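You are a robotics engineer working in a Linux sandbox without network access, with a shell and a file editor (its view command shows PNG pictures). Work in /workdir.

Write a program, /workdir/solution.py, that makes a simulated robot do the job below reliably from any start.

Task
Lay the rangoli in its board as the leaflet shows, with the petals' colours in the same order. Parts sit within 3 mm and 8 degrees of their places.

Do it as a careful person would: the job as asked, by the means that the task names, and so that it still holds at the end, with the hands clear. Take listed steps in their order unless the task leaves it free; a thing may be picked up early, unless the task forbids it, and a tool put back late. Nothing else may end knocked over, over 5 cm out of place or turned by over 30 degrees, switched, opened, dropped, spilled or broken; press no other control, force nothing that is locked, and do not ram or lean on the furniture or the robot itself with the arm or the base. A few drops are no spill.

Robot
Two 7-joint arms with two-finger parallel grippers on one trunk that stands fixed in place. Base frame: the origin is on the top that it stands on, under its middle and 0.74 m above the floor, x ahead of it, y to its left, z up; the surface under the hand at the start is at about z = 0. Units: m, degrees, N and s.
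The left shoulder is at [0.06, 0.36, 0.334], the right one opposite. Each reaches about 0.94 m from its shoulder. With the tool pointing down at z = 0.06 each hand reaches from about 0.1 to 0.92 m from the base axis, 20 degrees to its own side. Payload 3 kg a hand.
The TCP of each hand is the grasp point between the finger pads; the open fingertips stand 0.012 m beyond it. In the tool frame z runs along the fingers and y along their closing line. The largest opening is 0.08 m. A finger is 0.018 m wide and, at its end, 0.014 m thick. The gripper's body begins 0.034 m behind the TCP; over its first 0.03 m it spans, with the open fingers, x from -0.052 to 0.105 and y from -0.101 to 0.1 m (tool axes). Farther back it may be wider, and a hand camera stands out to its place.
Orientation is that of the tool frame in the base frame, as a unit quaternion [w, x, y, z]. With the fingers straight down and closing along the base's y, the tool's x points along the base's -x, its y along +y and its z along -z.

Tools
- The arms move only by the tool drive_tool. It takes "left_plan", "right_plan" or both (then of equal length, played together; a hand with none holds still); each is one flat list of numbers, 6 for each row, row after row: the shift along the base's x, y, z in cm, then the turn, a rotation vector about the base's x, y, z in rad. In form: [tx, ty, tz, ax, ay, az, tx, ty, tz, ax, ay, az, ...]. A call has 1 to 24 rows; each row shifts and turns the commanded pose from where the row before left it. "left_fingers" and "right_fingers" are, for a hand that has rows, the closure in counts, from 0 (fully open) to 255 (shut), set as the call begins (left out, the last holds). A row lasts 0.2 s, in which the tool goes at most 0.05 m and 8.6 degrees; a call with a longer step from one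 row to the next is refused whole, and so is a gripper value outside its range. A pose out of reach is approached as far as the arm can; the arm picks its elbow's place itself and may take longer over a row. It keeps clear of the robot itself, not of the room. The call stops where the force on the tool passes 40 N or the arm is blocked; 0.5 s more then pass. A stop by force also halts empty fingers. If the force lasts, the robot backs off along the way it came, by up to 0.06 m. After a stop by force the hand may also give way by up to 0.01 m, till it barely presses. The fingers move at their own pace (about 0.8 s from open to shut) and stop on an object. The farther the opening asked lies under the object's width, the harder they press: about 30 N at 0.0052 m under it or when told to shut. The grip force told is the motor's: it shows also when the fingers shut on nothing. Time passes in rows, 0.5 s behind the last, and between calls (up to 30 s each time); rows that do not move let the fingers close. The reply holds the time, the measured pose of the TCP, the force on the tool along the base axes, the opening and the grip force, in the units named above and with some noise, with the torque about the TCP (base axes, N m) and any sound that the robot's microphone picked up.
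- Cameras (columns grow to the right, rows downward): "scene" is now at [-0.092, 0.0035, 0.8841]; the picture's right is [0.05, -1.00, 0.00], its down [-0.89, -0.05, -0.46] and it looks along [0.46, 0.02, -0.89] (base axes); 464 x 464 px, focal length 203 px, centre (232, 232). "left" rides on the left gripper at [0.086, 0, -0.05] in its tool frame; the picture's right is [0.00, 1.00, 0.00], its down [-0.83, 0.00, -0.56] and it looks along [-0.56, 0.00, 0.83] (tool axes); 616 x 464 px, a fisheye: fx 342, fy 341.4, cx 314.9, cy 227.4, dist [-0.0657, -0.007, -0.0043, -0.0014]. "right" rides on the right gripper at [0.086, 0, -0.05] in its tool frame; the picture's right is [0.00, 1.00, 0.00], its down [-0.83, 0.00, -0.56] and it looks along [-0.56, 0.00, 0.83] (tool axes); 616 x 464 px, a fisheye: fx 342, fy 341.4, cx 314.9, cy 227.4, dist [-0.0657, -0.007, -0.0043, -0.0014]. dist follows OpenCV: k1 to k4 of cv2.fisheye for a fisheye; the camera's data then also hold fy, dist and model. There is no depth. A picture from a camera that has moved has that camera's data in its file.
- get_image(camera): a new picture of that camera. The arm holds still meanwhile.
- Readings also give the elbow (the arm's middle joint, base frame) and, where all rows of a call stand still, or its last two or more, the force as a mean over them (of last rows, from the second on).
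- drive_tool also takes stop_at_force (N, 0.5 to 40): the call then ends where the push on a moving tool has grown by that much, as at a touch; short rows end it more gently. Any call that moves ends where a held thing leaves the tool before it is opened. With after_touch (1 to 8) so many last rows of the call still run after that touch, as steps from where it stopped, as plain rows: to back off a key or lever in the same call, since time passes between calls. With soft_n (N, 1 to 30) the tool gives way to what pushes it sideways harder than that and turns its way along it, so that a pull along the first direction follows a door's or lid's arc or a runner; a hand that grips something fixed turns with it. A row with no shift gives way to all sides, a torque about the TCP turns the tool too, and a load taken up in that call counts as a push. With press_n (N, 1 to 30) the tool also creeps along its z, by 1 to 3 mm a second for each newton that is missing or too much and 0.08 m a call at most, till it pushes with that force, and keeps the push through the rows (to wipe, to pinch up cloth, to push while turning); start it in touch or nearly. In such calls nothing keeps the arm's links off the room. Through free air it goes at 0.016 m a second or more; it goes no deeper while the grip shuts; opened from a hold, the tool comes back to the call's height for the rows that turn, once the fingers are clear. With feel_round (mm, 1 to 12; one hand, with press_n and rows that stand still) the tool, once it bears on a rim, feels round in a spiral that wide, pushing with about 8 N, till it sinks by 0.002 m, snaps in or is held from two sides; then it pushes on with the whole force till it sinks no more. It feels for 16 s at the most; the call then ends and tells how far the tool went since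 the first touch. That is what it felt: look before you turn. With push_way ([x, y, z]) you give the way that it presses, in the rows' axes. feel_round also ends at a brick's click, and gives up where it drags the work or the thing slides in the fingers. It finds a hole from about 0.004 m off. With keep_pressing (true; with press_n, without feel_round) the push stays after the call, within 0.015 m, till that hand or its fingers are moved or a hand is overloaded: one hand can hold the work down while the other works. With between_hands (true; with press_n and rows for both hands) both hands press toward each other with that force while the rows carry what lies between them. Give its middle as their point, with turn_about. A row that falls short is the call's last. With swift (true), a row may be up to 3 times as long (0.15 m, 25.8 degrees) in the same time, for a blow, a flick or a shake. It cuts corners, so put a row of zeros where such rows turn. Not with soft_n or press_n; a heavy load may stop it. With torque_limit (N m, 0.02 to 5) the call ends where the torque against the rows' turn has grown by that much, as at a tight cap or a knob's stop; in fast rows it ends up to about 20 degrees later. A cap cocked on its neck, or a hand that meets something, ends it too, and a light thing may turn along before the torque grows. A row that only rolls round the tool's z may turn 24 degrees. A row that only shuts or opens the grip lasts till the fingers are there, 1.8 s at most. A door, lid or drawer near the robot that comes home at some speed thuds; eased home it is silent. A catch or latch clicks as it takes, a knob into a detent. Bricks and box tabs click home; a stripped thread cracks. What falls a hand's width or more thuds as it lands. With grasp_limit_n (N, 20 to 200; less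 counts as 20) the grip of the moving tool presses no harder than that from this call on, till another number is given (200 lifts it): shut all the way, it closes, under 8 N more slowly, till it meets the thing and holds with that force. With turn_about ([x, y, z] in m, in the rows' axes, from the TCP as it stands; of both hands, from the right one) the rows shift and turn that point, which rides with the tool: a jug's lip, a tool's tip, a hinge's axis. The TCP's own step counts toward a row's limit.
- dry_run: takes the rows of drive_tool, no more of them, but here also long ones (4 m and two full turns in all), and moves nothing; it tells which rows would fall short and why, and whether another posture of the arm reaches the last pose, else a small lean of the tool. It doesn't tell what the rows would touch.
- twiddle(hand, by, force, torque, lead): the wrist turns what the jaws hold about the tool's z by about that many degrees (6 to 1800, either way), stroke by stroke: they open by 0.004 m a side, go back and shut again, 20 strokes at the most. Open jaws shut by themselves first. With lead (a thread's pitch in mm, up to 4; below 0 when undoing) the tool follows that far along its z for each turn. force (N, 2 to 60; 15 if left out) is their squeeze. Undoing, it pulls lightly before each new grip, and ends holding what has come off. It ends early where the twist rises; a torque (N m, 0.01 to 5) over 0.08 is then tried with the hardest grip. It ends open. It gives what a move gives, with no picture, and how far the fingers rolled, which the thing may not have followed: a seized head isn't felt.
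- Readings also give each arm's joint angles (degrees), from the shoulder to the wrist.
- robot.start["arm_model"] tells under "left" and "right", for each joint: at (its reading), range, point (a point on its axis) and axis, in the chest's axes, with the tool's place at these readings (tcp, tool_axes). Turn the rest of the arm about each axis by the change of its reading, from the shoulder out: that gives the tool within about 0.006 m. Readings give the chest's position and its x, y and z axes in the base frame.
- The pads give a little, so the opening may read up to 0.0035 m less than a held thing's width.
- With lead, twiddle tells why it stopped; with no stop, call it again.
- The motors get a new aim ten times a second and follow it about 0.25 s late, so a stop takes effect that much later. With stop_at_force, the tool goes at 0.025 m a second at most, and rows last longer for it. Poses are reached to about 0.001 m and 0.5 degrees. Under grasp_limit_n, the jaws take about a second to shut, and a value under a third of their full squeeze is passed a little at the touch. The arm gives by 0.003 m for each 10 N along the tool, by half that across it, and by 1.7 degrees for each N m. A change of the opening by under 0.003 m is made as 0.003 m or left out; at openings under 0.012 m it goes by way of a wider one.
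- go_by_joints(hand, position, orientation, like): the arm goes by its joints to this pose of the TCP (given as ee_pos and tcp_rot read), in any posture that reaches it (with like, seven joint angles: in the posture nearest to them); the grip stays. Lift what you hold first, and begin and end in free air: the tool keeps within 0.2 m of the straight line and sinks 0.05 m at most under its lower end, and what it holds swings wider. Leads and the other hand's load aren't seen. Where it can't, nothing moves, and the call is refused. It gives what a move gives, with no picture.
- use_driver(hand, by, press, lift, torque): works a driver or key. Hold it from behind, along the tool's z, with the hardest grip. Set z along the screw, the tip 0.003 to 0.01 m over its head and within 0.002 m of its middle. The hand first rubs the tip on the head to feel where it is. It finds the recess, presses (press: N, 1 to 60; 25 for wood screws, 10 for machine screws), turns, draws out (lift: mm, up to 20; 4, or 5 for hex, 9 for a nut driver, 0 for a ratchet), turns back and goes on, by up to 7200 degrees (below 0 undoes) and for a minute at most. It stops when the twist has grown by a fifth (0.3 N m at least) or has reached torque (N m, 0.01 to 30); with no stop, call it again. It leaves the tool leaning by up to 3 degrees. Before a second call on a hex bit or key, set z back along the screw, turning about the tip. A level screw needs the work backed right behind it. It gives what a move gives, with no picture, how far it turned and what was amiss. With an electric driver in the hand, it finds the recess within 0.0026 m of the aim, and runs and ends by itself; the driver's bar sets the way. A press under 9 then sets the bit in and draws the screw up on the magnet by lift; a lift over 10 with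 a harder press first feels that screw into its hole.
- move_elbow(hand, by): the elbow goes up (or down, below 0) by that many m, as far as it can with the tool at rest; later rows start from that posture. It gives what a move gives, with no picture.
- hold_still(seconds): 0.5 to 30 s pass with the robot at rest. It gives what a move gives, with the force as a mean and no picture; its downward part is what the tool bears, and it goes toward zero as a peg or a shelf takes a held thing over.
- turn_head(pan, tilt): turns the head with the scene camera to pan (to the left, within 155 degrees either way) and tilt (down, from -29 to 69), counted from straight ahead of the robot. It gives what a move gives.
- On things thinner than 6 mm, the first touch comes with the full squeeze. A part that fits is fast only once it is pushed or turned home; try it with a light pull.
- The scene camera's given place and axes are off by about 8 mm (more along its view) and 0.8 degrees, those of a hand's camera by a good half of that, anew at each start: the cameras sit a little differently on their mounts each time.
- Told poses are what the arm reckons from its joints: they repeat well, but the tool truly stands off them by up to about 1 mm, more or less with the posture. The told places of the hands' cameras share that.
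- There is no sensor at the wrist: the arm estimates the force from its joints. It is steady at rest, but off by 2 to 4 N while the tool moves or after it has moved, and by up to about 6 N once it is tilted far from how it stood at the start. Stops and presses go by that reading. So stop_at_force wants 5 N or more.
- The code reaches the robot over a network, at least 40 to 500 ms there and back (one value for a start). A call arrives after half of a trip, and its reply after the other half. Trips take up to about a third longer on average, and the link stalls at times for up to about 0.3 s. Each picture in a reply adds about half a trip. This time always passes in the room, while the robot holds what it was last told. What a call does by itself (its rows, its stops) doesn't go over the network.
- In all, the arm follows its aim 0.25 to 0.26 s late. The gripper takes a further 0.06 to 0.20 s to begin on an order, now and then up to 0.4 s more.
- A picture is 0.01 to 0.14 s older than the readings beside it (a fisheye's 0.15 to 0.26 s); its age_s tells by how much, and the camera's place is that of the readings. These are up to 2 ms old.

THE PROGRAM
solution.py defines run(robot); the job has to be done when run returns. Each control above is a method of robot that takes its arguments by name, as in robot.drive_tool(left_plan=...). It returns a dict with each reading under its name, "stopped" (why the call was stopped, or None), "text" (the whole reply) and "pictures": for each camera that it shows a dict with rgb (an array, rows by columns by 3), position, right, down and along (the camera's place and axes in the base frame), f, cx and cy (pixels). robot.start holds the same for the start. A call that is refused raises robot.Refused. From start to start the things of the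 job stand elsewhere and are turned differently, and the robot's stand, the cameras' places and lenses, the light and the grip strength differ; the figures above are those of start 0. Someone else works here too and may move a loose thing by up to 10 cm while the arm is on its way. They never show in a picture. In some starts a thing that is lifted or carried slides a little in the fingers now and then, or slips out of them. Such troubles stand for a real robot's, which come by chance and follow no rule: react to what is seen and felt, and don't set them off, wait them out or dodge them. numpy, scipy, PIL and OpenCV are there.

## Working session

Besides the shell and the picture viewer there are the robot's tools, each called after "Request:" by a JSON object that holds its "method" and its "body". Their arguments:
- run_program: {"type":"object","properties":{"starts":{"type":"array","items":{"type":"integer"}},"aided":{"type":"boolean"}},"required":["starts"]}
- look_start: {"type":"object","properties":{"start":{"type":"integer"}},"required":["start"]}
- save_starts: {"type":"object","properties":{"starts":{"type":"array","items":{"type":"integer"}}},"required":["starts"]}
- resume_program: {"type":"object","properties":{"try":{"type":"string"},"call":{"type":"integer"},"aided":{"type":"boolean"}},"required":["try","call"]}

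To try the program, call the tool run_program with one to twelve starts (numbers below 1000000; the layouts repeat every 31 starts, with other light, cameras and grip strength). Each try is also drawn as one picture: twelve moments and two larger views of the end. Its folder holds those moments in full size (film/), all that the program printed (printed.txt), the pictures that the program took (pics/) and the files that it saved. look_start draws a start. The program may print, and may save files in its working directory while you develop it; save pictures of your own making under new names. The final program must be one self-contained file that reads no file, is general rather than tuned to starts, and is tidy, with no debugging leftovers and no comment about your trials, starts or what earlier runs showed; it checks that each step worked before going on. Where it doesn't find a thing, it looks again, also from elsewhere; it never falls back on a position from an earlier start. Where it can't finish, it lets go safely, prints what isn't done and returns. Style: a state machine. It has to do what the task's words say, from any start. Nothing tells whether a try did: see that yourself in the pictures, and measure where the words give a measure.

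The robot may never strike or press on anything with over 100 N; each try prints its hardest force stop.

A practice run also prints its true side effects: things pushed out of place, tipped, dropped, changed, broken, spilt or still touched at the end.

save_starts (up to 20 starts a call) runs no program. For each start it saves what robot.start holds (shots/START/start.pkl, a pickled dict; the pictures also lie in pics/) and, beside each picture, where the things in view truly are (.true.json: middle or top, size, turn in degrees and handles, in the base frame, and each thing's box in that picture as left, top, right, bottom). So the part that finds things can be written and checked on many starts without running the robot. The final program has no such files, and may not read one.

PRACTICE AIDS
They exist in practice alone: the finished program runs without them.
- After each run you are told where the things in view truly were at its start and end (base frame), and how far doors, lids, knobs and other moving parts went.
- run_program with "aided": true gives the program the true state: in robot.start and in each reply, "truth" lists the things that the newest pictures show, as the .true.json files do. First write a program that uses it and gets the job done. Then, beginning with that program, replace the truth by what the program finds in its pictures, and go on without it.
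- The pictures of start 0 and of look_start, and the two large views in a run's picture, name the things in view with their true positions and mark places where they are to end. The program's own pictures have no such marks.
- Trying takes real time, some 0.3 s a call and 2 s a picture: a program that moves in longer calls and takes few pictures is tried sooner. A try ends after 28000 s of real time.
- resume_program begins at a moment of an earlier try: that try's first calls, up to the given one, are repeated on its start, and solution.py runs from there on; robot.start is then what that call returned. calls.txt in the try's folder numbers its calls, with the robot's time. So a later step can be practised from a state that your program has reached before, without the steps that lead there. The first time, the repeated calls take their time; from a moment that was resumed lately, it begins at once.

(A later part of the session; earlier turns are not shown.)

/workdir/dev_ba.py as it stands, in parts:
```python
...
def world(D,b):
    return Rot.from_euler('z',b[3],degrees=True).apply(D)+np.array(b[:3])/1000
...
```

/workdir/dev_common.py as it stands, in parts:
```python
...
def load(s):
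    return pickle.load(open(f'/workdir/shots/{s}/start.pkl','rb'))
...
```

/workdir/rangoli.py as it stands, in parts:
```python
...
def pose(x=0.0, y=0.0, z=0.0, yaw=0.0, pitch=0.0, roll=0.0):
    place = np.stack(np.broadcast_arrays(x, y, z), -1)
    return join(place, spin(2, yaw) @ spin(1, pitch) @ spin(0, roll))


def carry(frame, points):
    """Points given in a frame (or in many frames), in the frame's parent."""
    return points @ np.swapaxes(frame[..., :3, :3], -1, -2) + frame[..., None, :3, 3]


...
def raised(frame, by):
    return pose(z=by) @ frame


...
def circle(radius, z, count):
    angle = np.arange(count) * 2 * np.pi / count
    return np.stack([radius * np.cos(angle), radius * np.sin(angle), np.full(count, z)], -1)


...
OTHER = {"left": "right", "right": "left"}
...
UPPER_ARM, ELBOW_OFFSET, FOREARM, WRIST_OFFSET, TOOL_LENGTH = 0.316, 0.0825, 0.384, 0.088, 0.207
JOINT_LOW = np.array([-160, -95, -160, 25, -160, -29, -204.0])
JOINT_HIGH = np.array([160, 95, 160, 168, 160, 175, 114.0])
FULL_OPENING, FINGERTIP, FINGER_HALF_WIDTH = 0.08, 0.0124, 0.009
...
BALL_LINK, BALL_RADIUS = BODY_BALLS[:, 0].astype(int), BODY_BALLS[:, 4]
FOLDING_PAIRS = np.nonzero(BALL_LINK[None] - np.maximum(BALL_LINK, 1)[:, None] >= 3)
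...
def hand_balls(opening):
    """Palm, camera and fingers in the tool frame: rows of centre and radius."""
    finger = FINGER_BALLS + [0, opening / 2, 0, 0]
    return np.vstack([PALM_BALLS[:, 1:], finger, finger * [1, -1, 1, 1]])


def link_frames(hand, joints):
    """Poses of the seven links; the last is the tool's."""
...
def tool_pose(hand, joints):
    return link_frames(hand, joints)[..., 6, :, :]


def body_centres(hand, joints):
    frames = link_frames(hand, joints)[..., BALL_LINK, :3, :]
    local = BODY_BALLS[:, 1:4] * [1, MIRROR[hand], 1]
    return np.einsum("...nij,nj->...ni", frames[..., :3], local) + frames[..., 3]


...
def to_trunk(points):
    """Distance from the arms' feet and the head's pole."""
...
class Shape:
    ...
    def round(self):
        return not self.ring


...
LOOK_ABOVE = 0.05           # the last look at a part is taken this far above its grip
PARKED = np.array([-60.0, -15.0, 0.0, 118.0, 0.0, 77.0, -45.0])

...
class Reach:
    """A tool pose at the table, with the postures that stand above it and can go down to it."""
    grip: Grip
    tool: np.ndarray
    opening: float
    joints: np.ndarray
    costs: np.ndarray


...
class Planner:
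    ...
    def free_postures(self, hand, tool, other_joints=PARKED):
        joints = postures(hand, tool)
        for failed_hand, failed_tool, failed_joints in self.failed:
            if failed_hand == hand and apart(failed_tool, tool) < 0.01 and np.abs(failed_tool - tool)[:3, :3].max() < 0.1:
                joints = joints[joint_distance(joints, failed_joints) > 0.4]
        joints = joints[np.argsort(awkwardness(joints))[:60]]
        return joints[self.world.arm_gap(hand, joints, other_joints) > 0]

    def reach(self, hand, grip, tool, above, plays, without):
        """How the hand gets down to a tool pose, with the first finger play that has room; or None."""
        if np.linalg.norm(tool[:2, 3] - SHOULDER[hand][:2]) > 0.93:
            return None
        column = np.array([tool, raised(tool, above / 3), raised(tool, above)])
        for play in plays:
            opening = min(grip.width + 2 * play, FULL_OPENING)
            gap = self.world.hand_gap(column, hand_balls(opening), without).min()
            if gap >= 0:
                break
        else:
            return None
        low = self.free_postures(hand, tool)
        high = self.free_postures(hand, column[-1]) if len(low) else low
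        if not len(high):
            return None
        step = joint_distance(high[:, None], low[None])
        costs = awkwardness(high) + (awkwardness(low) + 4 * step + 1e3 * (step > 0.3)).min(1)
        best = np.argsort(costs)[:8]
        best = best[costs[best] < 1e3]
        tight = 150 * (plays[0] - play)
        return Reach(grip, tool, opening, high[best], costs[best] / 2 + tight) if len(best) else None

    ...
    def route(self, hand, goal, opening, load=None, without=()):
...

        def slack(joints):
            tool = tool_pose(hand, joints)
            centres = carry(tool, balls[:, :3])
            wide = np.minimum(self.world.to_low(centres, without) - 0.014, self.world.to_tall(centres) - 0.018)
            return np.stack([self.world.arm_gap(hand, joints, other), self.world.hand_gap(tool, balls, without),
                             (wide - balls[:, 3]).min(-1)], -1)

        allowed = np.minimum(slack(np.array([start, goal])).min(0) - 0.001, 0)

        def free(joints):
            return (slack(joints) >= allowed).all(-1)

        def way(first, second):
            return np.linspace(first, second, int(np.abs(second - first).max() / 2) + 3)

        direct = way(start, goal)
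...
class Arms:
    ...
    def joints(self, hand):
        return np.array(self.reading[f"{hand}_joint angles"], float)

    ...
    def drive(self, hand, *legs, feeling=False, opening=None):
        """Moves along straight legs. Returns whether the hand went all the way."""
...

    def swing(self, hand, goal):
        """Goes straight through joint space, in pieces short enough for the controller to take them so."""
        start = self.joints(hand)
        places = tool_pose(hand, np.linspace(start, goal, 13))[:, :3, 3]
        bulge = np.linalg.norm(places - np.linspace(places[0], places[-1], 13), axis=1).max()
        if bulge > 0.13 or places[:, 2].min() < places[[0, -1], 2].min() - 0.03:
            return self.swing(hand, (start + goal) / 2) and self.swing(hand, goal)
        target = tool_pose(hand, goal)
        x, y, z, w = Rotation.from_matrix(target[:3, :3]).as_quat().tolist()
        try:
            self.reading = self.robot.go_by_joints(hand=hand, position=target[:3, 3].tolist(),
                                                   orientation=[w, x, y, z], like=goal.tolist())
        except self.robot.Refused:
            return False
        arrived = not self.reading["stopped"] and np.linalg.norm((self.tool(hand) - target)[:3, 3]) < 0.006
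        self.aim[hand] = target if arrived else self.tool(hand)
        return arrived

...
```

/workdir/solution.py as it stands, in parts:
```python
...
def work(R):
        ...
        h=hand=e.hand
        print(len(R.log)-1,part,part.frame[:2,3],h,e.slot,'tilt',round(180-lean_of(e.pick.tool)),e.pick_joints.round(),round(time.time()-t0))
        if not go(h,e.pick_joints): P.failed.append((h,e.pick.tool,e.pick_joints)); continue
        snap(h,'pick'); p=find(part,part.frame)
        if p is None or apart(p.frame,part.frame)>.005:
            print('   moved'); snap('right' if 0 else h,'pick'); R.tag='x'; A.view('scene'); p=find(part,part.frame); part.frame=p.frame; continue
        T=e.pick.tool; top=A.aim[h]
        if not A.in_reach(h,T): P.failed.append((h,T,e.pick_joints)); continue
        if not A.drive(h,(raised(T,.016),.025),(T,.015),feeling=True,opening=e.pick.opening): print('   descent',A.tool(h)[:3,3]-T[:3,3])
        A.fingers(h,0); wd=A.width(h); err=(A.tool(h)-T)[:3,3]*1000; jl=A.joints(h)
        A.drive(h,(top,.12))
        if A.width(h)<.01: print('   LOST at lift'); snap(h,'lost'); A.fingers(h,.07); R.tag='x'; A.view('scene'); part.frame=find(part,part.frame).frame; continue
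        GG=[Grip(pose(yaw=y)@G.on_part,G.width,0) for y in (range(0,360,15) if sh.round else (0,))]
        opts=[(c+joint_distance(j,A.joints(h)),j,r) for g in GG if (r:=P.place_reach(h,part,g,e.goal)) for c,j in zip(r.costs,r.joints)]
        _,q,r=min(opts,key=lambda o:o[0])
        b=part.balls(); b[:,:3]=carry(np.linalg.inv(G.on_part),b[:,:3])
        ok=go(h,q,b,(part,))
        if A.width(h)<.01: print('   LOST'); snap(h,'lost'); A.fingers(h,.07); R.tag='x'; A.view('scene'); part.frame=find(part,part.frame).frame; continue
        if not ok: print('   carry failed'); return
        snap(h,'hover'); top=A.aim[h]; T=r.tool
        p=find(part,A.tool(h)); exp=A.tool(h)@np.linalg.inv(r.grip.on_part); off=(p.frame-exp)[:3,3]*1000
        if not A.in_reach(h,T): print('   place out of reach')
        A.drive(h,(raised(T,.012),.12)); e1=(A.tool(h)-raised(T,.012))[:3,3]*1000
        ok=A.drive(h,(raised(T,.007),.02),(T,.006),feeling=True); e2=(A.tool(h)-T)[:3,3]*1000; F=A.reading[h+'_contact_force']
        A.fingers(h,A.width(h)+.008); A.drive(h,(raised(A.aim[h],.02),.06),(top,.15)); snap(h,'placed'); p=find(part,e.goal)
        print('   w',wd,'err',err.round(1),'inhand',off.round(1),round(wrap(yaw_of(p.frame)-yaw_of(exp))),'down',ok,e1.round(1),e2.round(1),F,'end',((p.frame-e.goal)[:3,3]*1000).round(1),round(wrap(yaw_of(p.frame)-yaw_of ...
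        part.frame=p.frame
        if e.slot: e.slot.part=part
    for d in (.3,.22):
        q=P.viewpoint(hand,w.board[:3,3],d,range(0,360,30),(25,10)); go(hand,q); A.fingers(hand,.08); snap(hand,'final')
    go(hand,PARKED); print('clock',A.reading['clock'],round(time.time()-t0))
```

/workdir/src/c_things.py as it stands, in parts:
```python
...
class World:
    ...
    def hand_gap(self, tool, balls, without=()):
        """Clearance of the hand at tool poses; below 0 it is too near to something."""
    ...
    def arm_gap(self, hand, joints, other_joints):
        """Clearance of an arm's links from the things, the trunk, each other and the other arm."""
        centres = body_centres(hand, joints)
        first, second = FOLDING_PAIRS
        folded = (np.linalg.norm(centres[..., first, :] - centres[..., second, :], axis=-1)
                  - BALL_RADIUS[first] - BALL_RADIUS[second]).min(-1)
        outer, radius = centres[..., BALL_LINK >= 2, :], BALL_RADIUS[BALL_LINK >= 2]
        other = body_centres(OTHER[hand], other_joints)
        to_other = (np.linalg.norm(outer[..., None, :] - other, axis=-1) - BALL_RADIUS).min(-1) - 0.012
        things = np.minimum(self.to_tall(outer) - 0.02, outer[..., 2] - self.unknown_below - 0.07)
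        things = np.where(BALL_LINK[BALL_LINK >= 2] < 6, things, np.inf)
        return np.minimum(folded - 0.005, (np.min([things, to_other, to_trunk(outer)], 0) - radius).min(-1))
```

```bash
cd /workdir && cat > dev_ref.py <<'EOF'
import pickle,glob,sys
from rangoli import *
np.set_printoptions(precision=3,suppress=True,linewidth=220)
def calls(pats):
    out=[]
    for f in sum((sorted(glob.glob(p+'/log.pkl')) for p in pats),[]):
        L=pickle.load(open(f,'rb')); last=L[0][2]
        for i,(n,kw,r) in enumerate(L):
            if n=='go_by_joints':
                h=kw['hand']; ok=not isinstance(r,tuple)
                out.append(dict(f=f,i=i,h=h,a=np.array(last[h+'_joint angles']),b=np.array(kw['like']),o=np.array(last[OTHER[h]+'_joint angles']),ok=ok,got=np.array(r[h+'_joint angles']) if ok else None,dt=r['clock']-last['clock'] if ok else 0,w=last[h+'_width']))
            if isinstance(r,dict) and 'left_ee_pos' in r: last=r
    return out
def feats(c):
    h=c['h']; q=np.linspace(c['a'],c['b'],30); C=body_centres(h,q); O=body_centres(OTHER[h],c['o'])
    d=np.linalg.norm(C[:,:,None]-O[None,None],axis=-1)-BALL_RADIUS[:,None]-BALL_RADIUS
    k=np.unravel_index(d.argmin(),d.shape)
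    f,s=FOLDING_PAIRS; fo=np.linalg.norm(C[:,f]-C[:,s],axis=-1)-BALL_RADIUS[f]-BALL_RADIUS[s]; kf=np.unravel_index(fo.argmin(),fo.shape)
    T=tool_pose(h,q); P=T[:,:3,3]; bul=np.linalg.norm(P-np.linspace(P[0],P[-1],30),axis=1).max(); sink=min(P[0,2],P[-1,2])-P[:,2].min()
    hb=hand_balls(c['w']); cen=carry(T,hb[:,:3]); col=(np.hypot(cen[...,0]-.06,np.abs(cen[...,1])-.36)-hb[:,3]).min()
    return dict(other=d.min(),at=k[0],links=(int(BALL_LINK[k[1]]),int(BALL_LINK[k[2]])),fold=fo.min(),fl=(int(BALL_LINK[f[kf[1]]]),int(BALL_LINK[s[kf[1]]])),bul=bul,sink=sink,col=col,trunk=(to_trunk(C[:,BALL_LINK>=2])-BALL_RADIUS[BALL_LINK>=2]).min())
if __name__=='__main__':
    C=calls(sys.argv[1:]); 
    for c in C: c.update(feats(c))
    def show(c): print(c['f'][5:17],c['i'],c['h'][0],'OK ' if c['ok'] else 'REF',c['a'].round(),c['b'].round(),'other %.3f %d %s fold %.3f %s col %.3f tr %.3f bul %.2f sink %.3f dt %.1f'%(c['other'],c['at'],c['links'],c['fold'],c['fl'],c['col'],c['trunk'],c['bul'],c['sink'],c['dt']))
    for c in sorted(C,key=lambda c:c['other']):
        if not c['ok'] or c['other']<.1 or c['fold']<.06: show(c)
    print(len(C))
EOF
python dev_ref.py 'runs/01[01]*' | sed 's/\. / /g; s/  */ /g'
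```

```text
011_start11/ 261 r REF [ -0 28 43 88 -23 87 -93.] [ 34 71 60 80 -48 70 -106.] other 0.012 29 (4, 1) fold 0.197 (1, 4) col 0.116 tr 0.056 bul 0.06 sink 0.000 dt 0.0
010_start0/l 217 r OK [ 54 53 19 76 -18 64 -102.] [ 53 68 32 55 -19 73 -126.] other 0.012 24 (4, 1) fold 0.202 (1, 4) col 0.184 tr 0.124 bul 0.01 sink 0.000 dt 1.6
011_start25/ 141 r REF [ 52 5 -0 165 1 10 -61.] [ 70 39 1 97 -1 44 -76.] other 0.012 29 (4, 1) fold 0.089 (1, 4) col 0.182 tr 0.107 bul 0.04 sink 0.000 dt 0.0
011_start4/l 80 l REF [ 64 27 -1 118 0 35 -26.] [ 65 63 8 58 -8 59 -60.] other 0.012 25 (4, 1) fold 0.169 (1, 4) col 0.184 tr 0.107 bul 0.02 sink 0.000 dt 0.0
011_start1/l 25 r REF [ 64 14 8 128 -4 34 18.] [ 65 33 9 100 -7 48 58.] other 0.012 29 (4, 1) fold 0.156 (1, 4) col 0.124 tr 0.095 bul 0.00 sink 0.000 dt 0.0
010_start0/l 200 r REF [ 46 18 0 134 -0 28 -189.] [ 43 66 46 71 -48 62 -110.] other 0.013 29 (4, 1) fold 0.147 (1, 4) col 0.145 tr 0.085 bul 0.05 sink 0.012 dt 0.0
010_start0/l 201 r REF [ 46 18 0 134 -0 28 -189.] [ 43 66 46 71 -48 62 70.] other 0.013 29 (4, 1) fold 0.147 (1, 4) col 0.118 tr 0.059 bul 0.05 sink 0.012 dt 0.0
011_start11/ 133 l OK [ 2 6 28 113 -3 64 -76.] [ 44 67 44 68 -30 57 -76.] other 0.013 29 (4, 1) fold 0.175 (1, 4) col 0.163 tr 0.103 bul 0.08 sink 0.000 dt 3.6
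010_start0/l 223 r OK [ 54 68 31 55 -18 73 -126.] [ 27 5 3 154 38 24 -120.] other 0.013 0 (4, 1) fold 0.112 (1, 4) col 0.185 tr 0.125 bul 0.08 sink 0.000 dt 4.0
011_start11/ 211 r REF [ 33 25 8 122 -9 37 21.] [ 41 74 56 65 -59 68 -189.] other 0.013 29 (4, 1) fold 0.164 (1, 4) col 0.118 tr 0.059 bul 0.06 sink 0.011 dt 0.0
011_start11/ 210 r REF [ 33 25 8 122 -9 37 21.] [ 41 74 56 65 -59 68 -9.] other 0.013 29 (4, 1) fold 0.164 (1, 4) col 0.121 tr 0.062 bul 0.06 sink 0.011 dt 0.0
011_start11/ 212 r OK [ 33 25 8 122 -9 37 21.] [ 60 52 14 84 -4 32 -33.] other 0.014 29 (4, 1) fold 0.164 (1, 4) col 0.130 tr 0.070 bul 0.04 sink 0.000 dt 3.6
011_start11/ 139 l OK [ 43 69 46 68 -33 57 -75.] [ 13 17 34 146 6 9 -50.] other 0.016 0 (4, 1) fold 0.127 (1, 4) col 0.163 tr 0.103 bul 0.07 sink 0.000 dt 3.5
011_start1/l 23 r REF [ 64 11 4 126 -2 19 -179.] [ 73 31 -2 98 -5 48 -114.] other 0.017 29 (4, 1) fold 0.159 (1, 4) col 0.153 tr 0.109 bul 0.01 sink 0.000 dt 0.0
011_start11/ 218 r OK [ 60 52 15 85 -6 32 -32.] [103 3 -56 162 -55 10 99.] other 0.017 0 (4, 1) fold 0.069 (0, 4) col 0.130 tr 0.070 bul 0.09 sink 0.004 dt 4.3
011_start11/ 150 l REF [ 42 15 18 136 22 24 -62.] [ 102 33 -18 118 74 32 -115.] other 0.019 29 (4, 1) fold 0.144 (1, 4) col 0.106 tr 0.034 bul 0.01 sink 0.000 dt 0.0
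011_start11/ 102 l OK [72 42 -0 98 0 40 30.] [ 59 20 -1 131 1 29 90.] other 0.019 0 (4, 1) fold 0.152 (1, 4) col 0.132 tr 0.073 bul 0.01 sink 0.000 dt 2.5
011_start11/ 262 r REF [ -0 28 43 88 -23 87 -93.] [ 58 43 20 102 1 30 -66.] other 0.020 29 (4, 1) fold 0.187 (1, 4) col 0.118 tr 0.058 bul 0.07 sink 0.000 dt 0.0
011_start11/ 96 l OK [ 55 26 1 121 -1 33 -32.] [71 41 1 98 -1 40 30.] other 0.020 29 (4, 1) fold 0.166 (1, 4) col 0.132 tr 0.072 bul 0.01 sink 0.000 dt 3.9
011_start25/ 113 r OK [ 27 18 -1 142 2 20 65.] [ 67 46 1 85 -1 49 -20.] other 0.020 29 (4, 1) fold 0.133 (1, 4) col 0.171 tr 0.114 bul 0.07 sink 0.000 dt 2.9
011_start25/ 121 r OK [ 65 46 3 85 -3 49 -19.] [ 24 11 0 155 -0 14 -93.] other 0.021 0 (4, 1) fold 0.110 (1, 4) col 0.170 tr 0.113 bul 0.08 sink 0.000 dt 4.2
011_start1/l 64 r REF [ 74 14 -1 148 1 18 -178.] [ 67 40 1 94 -1 46 -177.] other 0.021 29 (4, 1) fold 0.122 (1, 4) col 0.147 tr 0.042 bul 0.02 sink 0.000 dt 0.0
011_start1/l 44 r OK [ 66 41 3 94 -3 45 -71.] [ 76 19 7 137 5 52 -171.] other 0.022 4 (4, 1) fold 0.143 (1, 4) col 0.114 tr 0.015 bul 0.02 sink 0.000 dt 9.1
011_start4/l 65 l OK [ 19 50 57 121 -96 28 52.] [ 51 48 25 89 -32 52 -42.] other 0.023 16 (5, 1) fold 0.165 (1, 4) col 0.118 tr 0.060 bul 0.04 sink 0.020 dt 7.0
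011_start1/l 36 r OK [ 40 15 2 148 -2 17 -70.] [ 68 41 1 94 -1 45 -72.] other 0.023 29 (4, 1) fold 0.124 (1, 4) col 0.212 tr 0.115 bul 0.04 sink 0.000 dt 2.6
011_start4/l 66 l OK [ 51 48 26 88 -32 52 -42.] [ 65 53 0 77 -0 50 -94.] other 0.028 0 (4, 1) fold 0.197 (1, 4) col 0.171 tr 0.114 bul 0.01 sink 0.006 dt 2.1
011_start4/l 124 l OK [ 46 73 47 55 -49 68 -47.] [ 42 51 29 86 -29 53 -10.] other 0.030 5 (4, 1) fold 0.198 (1, 4) col 0.176 tr 0.118 bul 0.02 sink 0.000 dt 2.5
011_start4/l 118 l OK [ 4 5 28 92 -13 86 -62.] [ 46 74 48 55 -50 68 -46.] other 0.033 29 (4, 1) fold 0.195 (1, 4) col 0.189 tr 0.129 bul 0.10 sink 0.000 dt 2.7
011_start1/l 24 r OK [ 64 11 4 126 -2 19 -179.] [ 63 14 9 128 -4 34 18.] other 0.036 3 (6, 1) fold 0.156 (1, 4) col 0.153 tr 0.112 bul 0.00 sink 0.000 dt 7.8
011_start25/ 29 r OK [ 70 28 0 107 -0 44 -6.] [ 67 28 -18 107 -0 28 26.] other 0.037 0 (6, 1) fold 0.181 (1, 4) col 0.144 tr 0.103 bul 0.01 sink 0.000 dt 3.2
011_start11/ 82 l OK [ 22 16 3 76 -1 88 -49.] [ 67 50 -0 82 0 48 -53.] other 0.037 29 (4, 1) fold 0.200 (1, 4) col 0.208 tr 0.113 bul 0.08 sink 0.000 dt 3.0
010_start0/l 216 r OK [ 58 14 0 138 -21 38 -39.] [ 53 53 19 76 -19 64 -102.] other 0.038 29 (4, 1) fold 0.140 (1, 4) col 0.230 tr 0.158 bul 0.02 sink 0.000 dt 4.1
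011_start25/ 27 r OK [ 71 27 -2 105 -5 46 -114.] [ 70 29 0 107 -0 45 -6.] other 0.038 29 (6, 1) fold 0.182 (1, 4) col 0.144 tr 0.103 bul 0.00 sink 0.000 dt 4.3
011_start4/l 59 l REF [ 38 11 14 128 31 20 -50.] [ 76 35 17 122 65 -8 -72.] other 0.039 22 (4, 1) fold 0.156 (1, 4) col 0.105 tr 0.047 bul 0.04 sink 0.000 dt 0.0
011_start11/ 88 l OK [ 65 50 2 82 -2 48 -51.] [ 57 26 -1 121 1 33 -33.] other 0.040 0 (4, 1) fold 0.166 (1, 4) col 0.208 tr 0.119 bul 0.01 sink 0.000 dt 2.2
011_start11/ 269 r OK [ 33 56 47 100 -40 37 -41.] [ 45 39 23 104 1 35 -75.] other 0.042 0 (5, 1) fold 0.185 (1, 4) col 0.118 tr 0.058 bul 0.02 sink 0.004 dt 2.0
011_start11/ 263 r OK [ -0 28 43 88 -23 87 -93.] [ 32 57 48 99 -42 38 -40.] other 0.043 29 (5, 1) fold 0.189 (1, 4) col 0.118 tr 0.058 bul 0.08 sink 0.000 dt 5.7
011_start1/l 21 r OK [ -2 -2 6 122 0 48 -112.] [ 68 11 0 126 -0 19 -180.] other 0.044 29 (6, 1) fold 0.159 (1, 4) col 0.170 tr 0.136 bul 0.10 sink 0.000 dt 2.5
011_start25/ 25 r OK [ 59 7 7 130 -3 18 -178.] [ 72 28 -3 104 -4 46 -114.] other 0.044 29 (4, 1) fold 0.152 (1, 4) col 0.181 tr 0.121 bul 0.01 sink 0.000 dt 3.2
010_start0/l 138 l OK [ 60 18 1 134 -1 27 86.] [67 55 -1 72 1 52 53.] other 0.045 29 (4, 1) fold 0.146 (1, 4) col 0.198 tr 0.113 bul 0.02 sink 0.000 dt 3.8
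010_start0/l 144 l OK [66 55 0 72 -0 52 53.] [ 50 14 -0 141 0 25 -45.] other 0.046 0 (4, 1) fold 0.136 (1, 4) col 0.198 tr 0.116 bul 0.04 sink 0.000 dt 3.3
011_start11/ 148 l REF [ 12 18 34 146 4 8 -48.] [ 65 33 20 122 48 17 -102.] other 0.047 29 (4, 1) fold 0.126 (1, 4) col 0.106 tr 0.046 bul 0.04 sink 0.000 dt 0.0
011_start25/ 55 r OK [ 71 6 0 162 -0 11 47.] [ 67 36 -1 100 1 44 53.] other 0.048 29 (4, 1) fold 0.095 (1, 4) col 0.196 tr 0.018 bul 0.02 sink 0.000 dt 3.0
010_start0/l 202 r OK [ 46 18 0 134 -0 28 -189.] [ 52 36 24 114 2 35 81.] other 0.048 29 (6, 0) fold 0.147 (1, 4) col 0.105 tr 0.048 bul 0.02 sink 0.000 dt 10.5
011_start11/ 147 l REF [ 12 18 34 146 4 8 -48.] [ 40 41 41 125 -0 10 -68.] other 0.049 29 (6, 0) fold 0.126 (1, 4) col 0.106 tr 0.046 bul 0.03 sink 0.000 dt 0.0
011_start11/ 151 l REF [ 42 15 18 136 22 24 -62.] [ 21 58 55 120 -55 20 -29.] other 0.049 29 (6, 0) fold 0.144 (1, 4) col 0.106 tr 0.046 bul 0.05 sink 0.029 dt 0.0
011_start25/ 63 r OK [ 67 36 -1 100 1 44 53.] [ 44 26 -0 127 0 27 74.] other 0.049 0 (4, 1) fold 0.158 (1, 4) col 0.198 tr 0.124 bul 0.02 sink 0.000 dt 3.9
010_start0/l 208 r OK [ 51 36 24 114 2 34 81.] [ 61 15 -3 138 -19 38 -40.] other 0.049 0 (6, 0) fold 0.141 (1, 4) col 0.106 tr 0.049 bul 0.01 sink 0.002 dt 4.0
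011_start4/l 62 l REF [ 56 23 10 118 -117 -1 99.] [ 87 40 -16 107 -111 -19 101.] other 0.049 29 (6, 0) fold 0.169 (1, 4) col 0.105 tr 0.047 bul 0.01 sink 0.000 dt 0.0
011_start4/l 60 l REF [ 38 11 14 128 31 20 -50.] [ 39 44 37 118 -93 11 60.] other 0.049 29 (6, 0) fold 0.156 (1, 4) col 0.105 tr 0.047 bul 0.04 sink 0.000 dt 0.0
011_start4/l 57 l REF [ 22 5 14 121 1 36 -24.] [ 70 35 4 122 -64 -8 45.] other 0.049 29 (6, 0) fold 0.164 (1, 4) col 0.105 tr 0.047 bul 0.10 sink 0.000 dt 0.0
011_start4/l 64 l REF [ 19 50 57 121 -96 28 52.] [ 15 67 64 120 -107 37 53.] other 0.049 29 (6, 0) fold 0.165 (1, 4) col 0.105 tr 0.047 bul 0.00 sink 0.000 dt 0.0
011_start4/l 56 l REF [ 22 5 14 121 1 36 -24.] [ 72 34 11 130 0 -10 -14.] other 0.049 29 (6, 0) fold 0.153 (1, 4) col 0.105 tr 0.023 bul 0.07 sink 0.000 dt 0.0
011_start1/l 26 r OK [ 64 14 8 128 -4 34 18.] [ 60 22 -17 116 -1 24 21.] other 0.050 0 (6, 1) fold 0.156 (1, 4) col 0.154 tr 0.112 bul 0.02 sink 0.000 dt 1.9
011_start1/l 50 r OK [ 72 19 11 137 3 52 -170.] [ 74 19 3 130 -14 58 -194.] other 0.052 29 (5, 1) fold 0.142 (1, 4) col 0.192 tr 0.015 bul 0.00 sink 0.000 dt 1.5
011_start25/ 41 r OK [ 42 11 -1 154 2 14 62.] [ 65 37 2 100 -1 42 69.] other 0.052 29 (4, 1) fold 0.111 (1, 4) col 0.182 tr 0.125 bul 0.04 sink 0.000 dt 3.6
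011_start4/l 72 l OK [ 63 53 3 77 -4 50 -93.] [ 63 27 0 118 -0 34 -26.] other 0.053 1 (4, 1) fold 0.169 (1, 4) col 0.236 tr 0.128 bul 0.01 sink 0.000 dt 2.4
011_start18/ 12 l OK [ 70 23 -1 111 -6 43 -113.] [ 70 25 -0 114 0 42 -6.] other 0.053 29 (6, 1) fold 0.175 (1, 4) col 0.159 tr 0.117 bul 0.00 sink 0.000 dt 3.9
011_start1/l 58 r OK [ 70 19 7 130 -15 58 -192.] [ 72 14 0 148 -0 17 -177.] other 0.053 0 (5, 1) fold 0.122 (1, 4) col 0.195 tr 0.039 bul 0.01 sink 0.000 dt 3.7
011_start18/ 14 l OK [ 68 24 1 114 -1 42 -5.] [ 31 -14 -1 145 12 53 69.] other 0.053 0 (6, 1) fold 0.129 (1, 4) col 0.160 tr 0.118 bul 0.05 sink 0.000 dt 4.3
011_start25/ 49 r OK [ 64 37 2 100 -2 42 69.] [ 73 6 -2 162 1 11 46.] other 0.054 0 (4, 1) fold 0.095 (1, 4) col 0.183 tr 0.018 bul 0.02 sink 0.000 dt 4.8
010_start0/l 130 l OK [67 44 -2 94 2 42 60.] [ 60 18 0 134 -0 28 86.] other 0.054 0 (4, 1) fold 0.146 (1, 4) col 0.192 tr 0.118 bul 0.01 sink 0.000 dt 2.2
010_start0/l 124 l OK [ 51 25 2 122 -1 33 18.] [67 44 -1 94 1 42 60.] other 0.055 29 (4, 1) fold 0.164 (1, 4) col 0.192 tr 0.120 bul 0.01 sink 0.000 dt 3.4
011_start25/ 85 r OK [ 45 26 -1 116 0 38 80.] [ 68 32 1 111 -1 38 42.] other 0.057 29 (4, 1) fold 0.172 (1, 4) col 0.167 tr 0.111 bul 0.01 sink 0.000 dt 1.8
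011_start25/ 93 r OK [ 68 31 1 111 -1 38 42.] [ 72 14 -0 150 0 16 -87.] other 0.058 0 (4, 1) fold 0.119 (1, 4) col 0.155 tr 0.044 bul 0.01 sink 0.000 dt 5.6
011_start4/l 61 l OK [ 38 11 14 128 31 20 -50.] [ 61 23 5 117 -119 -2 102.] other 0.060 22 (6, 1) fold 0.156 (1, 4) col 0.148 tr 0.105 bul 0.07 sink 0.000 dt 14.9
011_start18/ 10 l OK [ 60 3 5 136 -2 16 -178.] [ 69 23 -0 111 -6 43 -112.] other 0.063 14 (6, 1) fold 0.144 (1, 4) col 0.190 tr 0.134 bul 0.01 sink 0.000 dt 3.8
011_start11/ 172 r OK [ 23 11 3 119 -2 50 -10.] [ 68 36 1 109 -2 35 6.] other 0.063 29 (4, 1) fold 0.168 (1, 4) col 0.155 tr 0.095 bul 0.05 sink 0.000 dt 3.2
011_start11/ 178 r OK [ 68 36 2 109 -2 35 6.] [ 46 20 -1 131 0 29 -16.] other 0.064 0 (4, 1) fold 0.151 (1, 4) col 0.154 tr 0.095 bul 0.02 sink 0.000 dt 1.9
011_start4/l 63 l OK [ 56 23 10 118 -117 -1 99.] [ 18 51 59 121 -97 30 53.] other 0.065 29 (6, 0) fold 0.165 (1, 4) col 0.118 tr 0.063 bul 0.05 sink 0.023 dt 7.1
011_start25/ 127 r OK [ 22 11 3 155 -2 14 -92.] [ 63 44 1 87 -1 48 -144.] other 0.066 29 (4, 1) fold 0.110 (1, 4) col 0.252 tr 0.136 bul 0.07 sink 0.000 dt 2.9
011_start25/ 135 r OK [ 63 45 1 87 -1 48 -144.] [ 52 5 -0 165 0 10 -60.] other 0.067 0 (4, 1) fold 0.089 (1, 4) col 0.251 tr 0.135 bul 0.03 sink 0.000 dt 4.0
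010_start0/l 116 l OK [ 75 23 4 133 -4 25 -19.] [ 52 25 1 122 -1 33 18.] other 0.070 0 (5, 1) fold 0.149 (1, 4) col 0.177 tr 0.045 bul 0.02 sink 0.000 dt 2.1
010_start0/l 110 l OK [ 29 8 4 124 -1 48 -29.] [ 78 23 1 133 -1 24 -21.] other 0.071 29 (5, 1) fold 0.148 (1, 4) col 0.176 tr 0.045 bul 0.05 sink 0.000 dt 2.4
011_start25/ 23 r OK [ -1 -4 4 124 0 47 -113.] [ 66 7 -0 130 0 17 -180.] other 0.072 29 (6, 1) fold 0.152 (1, 4) col 0.198 tr 0.141 bul 0.09 sink 0.000 dt 2.6
011_start11/ 235 l OK [ 60 8 20 158 33 22 -137.] [ 64 20 12 129 3 45 -158.] other 0.073 29 (5, 1) fold 0.103 (1, 4) col 0.156 tr 0.013 bul 0.02 sink 0.000 dt 2.0
011_start11/ 186 r OK [ 46 20 0 131 -0 29 -16.] [ 75 25 0 128 -0 26 -108.] other 0.073 29 (5, 1) fold 0.151 (1, 4) col 0.152 tr 0.086 bul 0.02 sink 0.000 dt 4.6
011_start11/ 243 l OK [ 62 20 13 129 3 45 -157.] [100 22 -20 137 18 23 105.] other 0.074 1 (5, 1) fold 0.142 (1, 4) col 0.148 tr 0.031 bul 0.01 sink 0.001 dt 8.6
011_start11/ 195 r OK [ 75 25 -0 128 -0 26 -108.] [ 73 26 1 128 -1 27 -104.] other 0.074 29 (5, 1) fold 0.155 (1, 4) col 0.153 tr 0.086 bul 0.00 sink 0.000 dt 2.6
011_start11/ 201 r OK [ 72 26 2 128 -3 26 -102.] [ 36 18 -1 134 0 28 33.] other 0.074 0 (5, 1) fold 0.147 (1, 4) col 0.158 tr 0.089 bul 0.03 sink 0.000 dt 4.6
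011_start11/ 277 r OK [ 43 40 25 104 -2 35 -74.] [ 39 13 0 116 4 75 7.] other 0.078 0 (4, 1) fold 0.171 (1, 4) col 0.230 tr 0.171 bul 0.03 sink 0.000 dt 4.1
011_start4/l 125 l OK [ 42 51 29 86 -29 53 -11.] [ 49 34 12 108 -12 42 33.] other 0.081 0 (4, 1) fold 0.181 (1, 4) col 0.206 tr 0.147 bul 0.01 sink 0.001 dt 1.8
010_start0/l 186 r OK [ 41 16 3 110 -1 54 -19.] [ 64 37 -0 107 0 36 -15.] other 0.087 29 (4, 1) fold 0.179 (1, 4) col 0.212 tr 0.134 bul 0.02 sink 0.000 dt 2.5
010_start0/l 192 r OK [ 63 37 1 107 -1 36 -14.] [ 46 18 -0 134 0 28 -189.] other 0.088 0 (4, 1) fold 0.147 (1, 4) col 0.212 tr 0.137 bul 0.01 sink 0.000 dt 5.2
011_start25/ 99 r OK [ 67 14 4 150 -4 16 -84.] [ 65 30 -1 113 0 37 -24.] other 0.090 29 (4, 1) fold 0.119 (1, 4) col 0.221 tr 0.047 bul 0.01 sink 0.000 dt 2.4
011_start18/ 8 l OK [ 1 -6 1 127 -0 46 -112.] [ 65 3 -0 136 0 16 -180.] other 0.092 29 (6, 1) fold 0.144 (1, 4) col 0.215 tr 0.134 bul 0.09 sink 0.000 dt 3.2
011_start25/ 69 r OK [ 44 26 -0 127 1 27 73.] [ 62 37 -1 102 1 42 93.] other 0.093 29 (4, 1) fold 0.157 (1, 4) col 0.229 tr 0.144 bul 0.01 sink 0.000 dt 2.4
011_start25/ 77 r OK [ 62 37 -0 102 0 42 93.] [ 42 20 -0 112 0 48 98.] other 0.093 0 (4, 1) fold 0.177 (1, 4) col 0.230 tr 0.145 bul 0.01 sink 0.000 dt 4.4
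011_start25/ 107 r OK [ 62 30 2 113 -2 37 -23.] [ 27 18 -1 142 1 20 66.] other 0.093 0 (4, 1) fold 0.133 (1, 4) col 0.222 tr 0.145 bul 0.04 sink 0.000 dt 4.3
011_start11/ 249 l OK [102 22 -22 137 20 24 104.] [ 62 26 -0 120 0 34 -57.] other 0.095 5 (5, 1) fold 0.142 (1, 4) col 0.155 tr 0.030 bul 0.01 sink 0.000 dt 4.9
011_start18/ 56 r REF [-25 16 19 143 83 7 -32.] [-19 17 54 144 150 -29 2.] other 0.416 29 (5, 1) fold 0.130 (1, 4) col 0.238 tr 0.184 bul 0.04 sink 0.000 dt 0.0
011_start28/ 38 r REF [-34 14 16 161 150 -22 2.] [ 2 11 11 154 76 9 -85.] other 0.497 23 (1, 1) fold 0.049 (0, 6) col 0.106 tr 0.046 bul 0.08 sink 0.014 dt 0.0
011_start28/ 32 r OK [-32 -12 2 162 81 17 32.] [-30 14 11 160 152 -22 -2.] other 0.504 29 (1, 1) fold 0.049 (0, 6) col 0.106 tr 0.046 bul 0.05 sink 0.000 dt 2.6
011_start4/l 144 r REF [-50 21 38 155 150 -27 26.] [ -34 2 14 156 -5 37 -186.] other 0.508 29 (1, 1) fold 0.089 (0, 6) col 0.146 tr 0.086 bul 0.12 sink 0.014 dt 0.0
322
```

```bash
cd /workdir && cat > /tmp/t.py <<'EOF'
import sys; sys.path.insert(0,'/workdir')
from dev_ref import *
C=calls(['runs/01[01]*']); rows=[]
for c in C:
    c.update(feats(c)); h=c['h']; q=np.linspace(c['a'],c['b'],30); T=tool_pose(h,q); hb=hand_balls(c['w']); z=(carry(T,hb[:,:3])[...,2]-hb[:,3]).min(1)
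    tilt=np.degrees(np.arccos(-T[:,2,2])); c['hs']=min(z[0],z[-1])-z.min(); c['tl']=tilt.max(); c['dq']=np.abs(c['a']-c['b']).max()
    v=np.abs(c['a']-c['b']).max()
    if (c['sink']>.008 or c['tl']>35 or not c['ok']) and c['other']>.055: print(c['f'][5:17],c['i'],'OK ' if c['ok'] else 'REF',c['a'].round(),c['b'].round(),'w %.3f sink %.3f hs %.3f zmin %.3f tilt %.0f bul %.2f dt %.1f'%(c['w'],c['sink'],c['hs'],z.min(),c['tl'],c['bul'],c['dt']))
ok=[c for c in C if c['ok']]
r=np.array([(c['dt'],c['dq']) for c in ok]); 
print('slow calls:')
for c in ok:
    if c['dt']>2.6+c['dq']/38: print(c['f'][5:17],c['i'],c['a'].round(),c['b'].round(),'dt %.1f dq %.0f other %.3f'%(c['dt'],c['dq'],c['other']))
EOF
python /tmp/t.py | sed 's/\. / /g; s/  */ /g' | cut -c1-200
```

```text
011_start18/ 56 REF [-25 16 19 143 83 7 -32.] [-19 17 54 144 150 -29 2.] w 0.035 sink 0.000 hs 0.000 zmin 0.062 tilt 24 bul 0.04 dt 0.0
011_start28/ 38 REF [-34 14 16 161 150 -22 2.] [ 2 11 11 154 76 9 -85.] w 0.051 sink 0.014 hs 0.012 zmin 0.041 tilt 17 bul 0.08 dt 0.0
011_start4/l 61 OK [ 38 11 14 128 31 20 -50.] [ 61 23 5 117 -119 -2 102.] w 0.080 sink 0.000 hs 0.000 zmin 0.136 tilt 40 bul 0.07 dt 14.9
011_start4/l 63 OK [ 56 23 10 118 -117 -1 99.] [ 18 51 59 121 -97 30 53.] w 0.080 sink 0.023 hs 0.026 zmin 0.058 tilt 39 bul 0.05 dt 7.1
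011_start4/l 137 OK [-59 -15 -1 118 -0 77 -45.] [-54 3 18 136 75 25 -10.] w 0.030 sink 0.000 hs 0.000 zmin 0.203 tilt 42 bul 0.07 dt 3.3
011_start4/l 138 OK [-43 3 7 136 76 26 -10.] [-50 21 37 155 150 -27 26.] w 0.030 sink 0.008 hs 0.008 zmin 0.047 tilt 42 bul 0.08 dt 2.6
011_start4/l 144 REF [-50 21 38 155 150 -27 26.] [ -34 2 14 156 -5 37 -186.] w 0.023 sink 0.014 hs 0.015 zmin 0.040 tilt 16 bul 0.12 dt 0.0
slow calls:
010_start0/l 7 [-59 -15 -1 118 -0 77 -45.] [ -2 -15 -0 138 -0 45 -112.] dt 4.4 dq 68 other 0.497
010_start0/l 14 [ 60 8 -1 140 0 32 -5.] [ -9 -14 1 145 -12 53 -69.] dt 5.8 dq 69 other 0.187
010_start0/l 29 [ 34 3 -8 144 3 13 -3.] [-17 -37 -2 163 10 58 66.] dt 4.8 dq 69 other 0.400
010_start0/l 33 [-39 -37 -2 164 10 57 66.] [-14 1 6 166 -6 28 -4.] dt 6.7 dq 70 other 0.444
010_start0/l 47 [ 40 12 4 141 0 42 3.] [ 6 15 0 146 -0 19 9.] dt 3.9 dq 34 other 0.283
010_start0/l 61 [ 38 5 6 152 -1 23 5.] [ 15 9 1 154 2 17 16.] dt 5.2 dq 23 other 0.305
010_start0/l 77 [ 38 13 4 142 -3 24 19.] [ 16 9 -2 158 1 13 33.] dt 4.1 dq 21 other 0.300
010_start0/l 92 [ 47 7 4 153 -2 20 88.] [ 4 9 -2 159 2 12 -63.] dt 6.8 dq 151 other 0.279
010_start0/l 106 [ 39 3 -1 159 -0 18 -46.] [-10 -6 -0 138 -0 48 -45.] dt 5.3 dq 50 other 0.344
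010_start0/l 152 [ 49 14 1 141 -1 25 -44.] [ 17 13 -1 152 1 16 -70.] dt 4.8 dq 32 other 0.247
010_start0/l 167 [ 61 24 3 125 -2 32 -60.] [ 41 9 2 153 -1 19 -80.] dt 3.7 dq 28 other 0.131
010_start0/l 182 [ 57 12 6 144 -3 24 -120.] [ -8 -3 10 125 -1 58 -82.] dt 4.7 dq 65 other 0.179
010_start0/l 202 [ 46 18 0 134 -0 28 -189.] [ 52 36 24 114 2 35 81.] dt 10.5 dq 270 other 0.048
010_start0/l 231 [ 24 6 7 154 38 24 -120.] [ 37 11 4 120 4 74 9.] dt 6.2 dq 129 other 0.306
011_start1/l 24 [ 64 11 4 126 -2 19 -179.] [ 63 14 9 128 -4 34 18.] dt 7.8 dq 197 other 0.036
011_start1/l 30 [ 39 -37 2 163 -10 58 -66.] [ 44 15 -1 147 1 18 -72.] dt 4.3 dq 52 other 0.305
011_start1/l 44 [ 66 41 3 94 -3 45 -71.] [ 76 19 7 137 5 52 -171.] dt 9.1 dq 100 other 0.022
011_start1/l 58 [ 70 19 7 130 -15 58 -192.] [ 72 14 0 148 -0 17 -177.] dt 3.7 dq 41 other 0.053
011_start11/ 14 [ 60 9 -3 138 1 33 -6.] [ 5 -37 -2 163 10 58 66.] dt 4.9 dq 72 other 0.195
011_start11/ 31 [ 22 1 -4 146 14 14 -22.] [-31 -14 1 145 -12 53 -69.] dt 4.8 dq 53 other 0.460
011_start11/ 35 [-52 -14 -0 145 -12 53 -69.] [ 9 11 -1 155 1 14 -76.] dt 5.1 dq 61 other 0.498
011_start11/ 49 [ 38 9 4 149 -2 22 -79.] [-18 11 -2 155 2 15 -76.] dt 4.4 dq 56 other 0.309
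011_start11/ 63 [ 42 7 0 149 -0 24 -79.] [ -9 8 -2 160 1 12 -130.] dt 4.9 dq 51 other 0.306
011_start11/ 77 [ 30 12 5 145 -3 23 -114.] [ 13 3 7 144 -3 32 -102.] dt 3.8 dq 17 other 0.340
011_start11/ 149 [ 12 18 34 146 4 8 -48.] [ 42 15 18 136 23 24 -63.] dt 6.5 dq 30 other 0.174
011_start11/ 152 [ 42 15 18 136 22 24 -62.] [ 19 18 0 142 -0 20 -27.] dt 34.5 dq 36 other 0.174
011_start11/ 167 [ 52 32 2 109 -2 38 -3.] [ 33 13 2 110 -1 57 -10.] dt 4.4 dq 20 other 0.176
011_start11/ 226 [105 3 -58 162 -55 10 99.] [ 22 -6 -29 140 -28 43 27.] dt 6.4 dq 82 other 0.280
011_start11/ 257 [ 58 26 3 121 -2 33 -55.] [-10 -5 10 116 0 70 -51.] dt 5.8 dq 68 other 0.133
011_start11/ 263 [ -0 28 43 88 -23 87 -93.] [ 32 57 48 99 -42 38 -40.] dt 5.7 dq 53 other 0.043
011_start11/ 283 [ 39 21 1 119 4 65 7.] [-11 3 0 118 2 71 -19.] dt 4.1 dq 49 other 0.302
011_start18/ 33 [-32 -4 10 131 1 53 -0.] [-22 31 -1 115 0 49 -2.] dt 4.4 dq 34 other 0.500
011_start25/ 31 [ 67 28 -18 108 0 28 25.] [ 31 -14 -1 145 12 53 69.] dt 4.7 dq 44 other 0.191
011_start25/ 35 [ 69 -37 0 163 11 58 65.] [ 41 11 -1 155 0 14 63.] dt 4.6 dq 48 other 0.220
011_start25/ 49 [ 64 37 2 100 -2 42 69.] [ 73 6 -2 162 1 11 46.] dt 4.8 dq 62 other 0.054
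011_start25/ 63 [ 67 36 -1 100 1 44 53.] [ 44 26 -0 127 0 27 74.] dt 3.9 dq 27 other 0.049
011_start25/ 77 [ 62 37 -0 102 0 42 93.] [ 42 20 -0 112 0 48 98.] dt 4.4 dq 20 other 0.093
011_start28/ 14 [ 66 9 -4 138 1 33 -6.] [ 9 -14 -1 145 12 53 69.] dt 5.2 dq 75 other 0.160
011_start4/l 31 [-39 -38 -2 164 10 57 66.] [ 5 11 -1 155 1 14 42.] dt 4.3 dq 48 other 0.443
011_start4/l 35 [ 5 11 -1 155 0 14 43.] [ 1 4 -5 154 1 22 58.] dt 4.7 dq 16 other 0.498
011_start4/l 52 [ 30 -0 14 163 0 17 57.] [-15 -8 7 141 0 47 6.] dt 6.3 dq 51 other 0.339
011_start4/l 58 [ 22 5 14 121 1 36 -24.] [ 39 11 13 128 31 20 -50.] dt 10.0 dq 29 other 0.224
011_start4/l 61 [ 38 11 14 128 31 20 -50.] [ 61 23 5 117 -119 -2 102.] dt 14.9 dq 152 other 0.060
011_start4/l 63 [ 56 23 10 118 -117 -1 99.] [ 18 51 59 121 -97 30 53.] dt 7.1 dq 49 other 0.065
011_start4/l 65 [ 19 50 57 121 -96 28 52.] [ 51 48 25 89 -32 52 -42.] dt 7.0 dq 94 other 0.023
011_start4/l 81 [ 64 27 -1 118 0 35 -26.] [ 42 7 1 118 -0 55 -29.] dt 3.9 dq 22 other 0.109
011_start4/l 134 [ 56 21 -1 129 1 30 86.] [ 33 8 3 130 -0 42 64.] dt 6.2 dq 23 other 0.189/tmp/t.py:6: RuntimeWarning: invalid value encountered in arccos
  tilt=np.degrees(np.arccos(-T[:,2,2])); c['hs']=min(z[0],z[-1])-z.min(); c['tl']=tilt.max(); c['dq']=np.abs(c['a']-c['b']).max()
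```

```bash
cd /workdir && python - <<'EOF'
def sub(f,a,b):
    s=open(f).read(); assert a in s,(f,a); open(f,'w').write(s.replace(a,b))
sub('src/b_robot.py',"[-160, -95, -160, 25, -160, -29, -204.0]","[-135, -92, -120, 25, -157, -26.5, -202.0]")
sub('src/b_robot.py',"[160, 95, 160, 168, 160, 175, 114.0]","[135, 92, 120, 167.5, 157, 172, 112.0]")
sub('src/c_things.py',".min(-1) - 0.012\n",".min(-1) - 0.03\n")
f='src/e_planner.py'
sub(f,"PARKED = np.array([-60.0, -15.0, 0.0, 118.0, 0.0, 77.0, -45.0])","TRAVEL_GAP = 0.012          # kept on top of the margins while the arm goes by its joints\nPARKED = np.array([28.0, -20.0, -85.0, 122.0, -18.0, 62.0, -45.0])")
sub(f,'''    tool: np.ndarray
    opening: float''','''    tool: np.ndarray
    top: np.ndarray
    opening: float''')
sub(f,'''column = np.array([tool, raised(tool, above / 3), raised(tool, above)])''','''column = np.array([tool, raised(tool, 0.012), raised(tool, above - 0.02)])''')
sub(f,'''        low = self.free_postures(hand, tool)
        high = self.free_postures(hand, column[-1]) if len(low) else low
''','''        low = self.free_postures(hand, tool)
        if not len(low):
            return None
        aside = np.vstack([np.zeros(3), circle(TRAVEL_GAP + 0.001, 0, 12)])
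        tops = pose(*aside.T) @ raised(tool, above)
        top = tops[np.minimum(self.world.hand_gap(tops, hand_balls(opening), without), TRAVEL_GAP).argmax()]
        high = self.free_postures(hand, top)
''')
sub(f,"return Reach(grip, tool, opening,","return Reach(grip, tool, top, opening,")
s=open(f).read()
old=s[s.index("            tool = tool_pose(hand, joints)\n            centres = carry"):s.index("        allowed = np.minimum")]
s=s.replace(old,'''            return np.stack([self.world.arm_gap(hand, joints, other),
                             self.world.hand_gap(tool_pose(hand, joints), balls, without) - TRAVEL_GAP], -1)

''')
open(f,'w').write(s)
f='src/g_arms.py'
s=open(f).read()
old=s[s.index("    def swing"):s.index("        target = tool_pose(hand, goal)")]
s=s.replace(old,'''    def swing(self, hand, goal, splits=3):
        """Goes straight through joint space, in pieces short enough for the controller to take them so."""
        way = np.linspace(self.joints(hand), goal, 13)
        places = tool_pose(hand, way)[:, :3, 3]
        sinks = places[:, 2].min() < places[[0, -1], 2].min() - 0.006
        bulges = np.linalg.norm(places - np.linspace(places[0], places[-1], 13), axis=1).max() > 0.13
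        middle = way[places[:, 2].argmin() if sinks else 6]
        if (sinks or bulges) and splits:
            return self.swing(hand, middle, splits - 1) and self.swing(hand, goal, splits - 1)
''')
s=s.replace('''        except self.robot.Refused:
            return False
''','''        except self.robot.Refused:
            long = splits and np.abs(goal - way[0]).max() > 25
            return bool(long) and self.swing(hand, middle, splits - 1) and self.swing(hand, goal, splits - 1)
''')
open(f,'w').write(s)
s=open('solution.py').read()
s=s.replace("A.drive(h,(raised(T,.016),.025),(T,.015)","A.drive(h,(raised(T,.03),.025),(raised(T,.016),.025),(T,.015)").replace("A.drive(h,(top,.12))","A.drive(h,(raised(T,.03),.1),(top,.12))")
s=s.replace("A.drive(h,(raised(T,.012),.12))","A.drive(h,(raised(T,.04),.12),(raised(T,.012),.12))").replace("(raised(A.aim[h],.02),.06)","(raised(A.aim[h],.035),.08)")
open('solution.py','w').write(s)
EOF
sh build.sh; python -c "
from rangoli import *
np.set_printoptions(precision=3,suppress=True); print(link_frames('right',PARKED)[[2,4,6],:3,3], tool_pose('right',PARKED)[:3,2])"
export OMP_NUM_THREADS=1 OPENBLAS_NUM_THREADS=1; (timeout 570 python dev_plan.py $(seq 0 2 30) > /tmp/p0.txt 2>&1 &  timeout 570 python dev_plan.py $(seq 1 2 29) > /tmp/p1.txt 2>&1; wait); cat /tmp/p0.txt /tmp/p1.txt | sed 's/  */ /g' | grep -E "^[0-9]|STUCK|None|Error|zmax 0.[2-9]"| cut -c1-170
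```

```text
[[ 0.009 -0.48   0.633]
 [ 0.249 -0.769  0.519]
 [ 0.319 -0.824  0.312]] [ 0.051  0.053 -0.997]
0 LRRRRLLLLLLRRR 14.7
2 RRRRRLLRRRRLLR 10.9
4 RlRRLLRrRrRRRRLLR 20.4
6 RLLLLRRRRRRRL 8.7
 orange large petal [0.128 0.109] left slot tilt 15 cost 8.2 [ 56. 4. 7. 162. -140. 2. -37.] 2 4 zmax 0.36
8 RLLLRRlLLLRRLL 12.5
10 LRRRRLRrRRRRLRR 12.1
12 LLLLRRlLrRRLRRLrR 14.2
14 RLLLRlLlLLLRRLL 20.7
16 RrLRRRRRRRLLLRL 23.2
18 RrLRRRRRrRRRLLrLrL 16.9
20 LRRRLLLLLRRRRlL 12.4
22 RRRRRLLLLLLLlL 14.8
24 LRRLLLRRRRRRlL 11.5
26 RRRRRRrRRRRLRR 12.0
28 RRRRLLLRRRLLlLrR 11.5
30 RLRRRRrRrRRRRRLrR 17.8
1 RrRRRRRrRlRLLLLL 19.2
3 RRRRRLRrRRRLLRR 12.5
5 RRRRRRRRRRLLLL 15.1
7 RRRRLRRRRLRRrR 10.0
9 RRRRRRRlLLLLLRrL 11.1
11 RRRLLLRlLLRRRrRlL 12.6
13 RRRRRRRrRRRLLLrR 13.1
15 LLLLLLRRRRRRRL 9.8
17 RRRRRRrRlLLLLLRrR 12.4
19 RRRLLLRRRRRLRlL 10.5
21 LRRLRRRRRRLR 8.1
23 RrLRRRRRrLLLLLLlL 24.7
25 RRRRRRRRLLLLLlR 15.7
27 RRRLLRRRRRRLrR 10.9
29 RRRRLLLRRRRLLR 10.5
```

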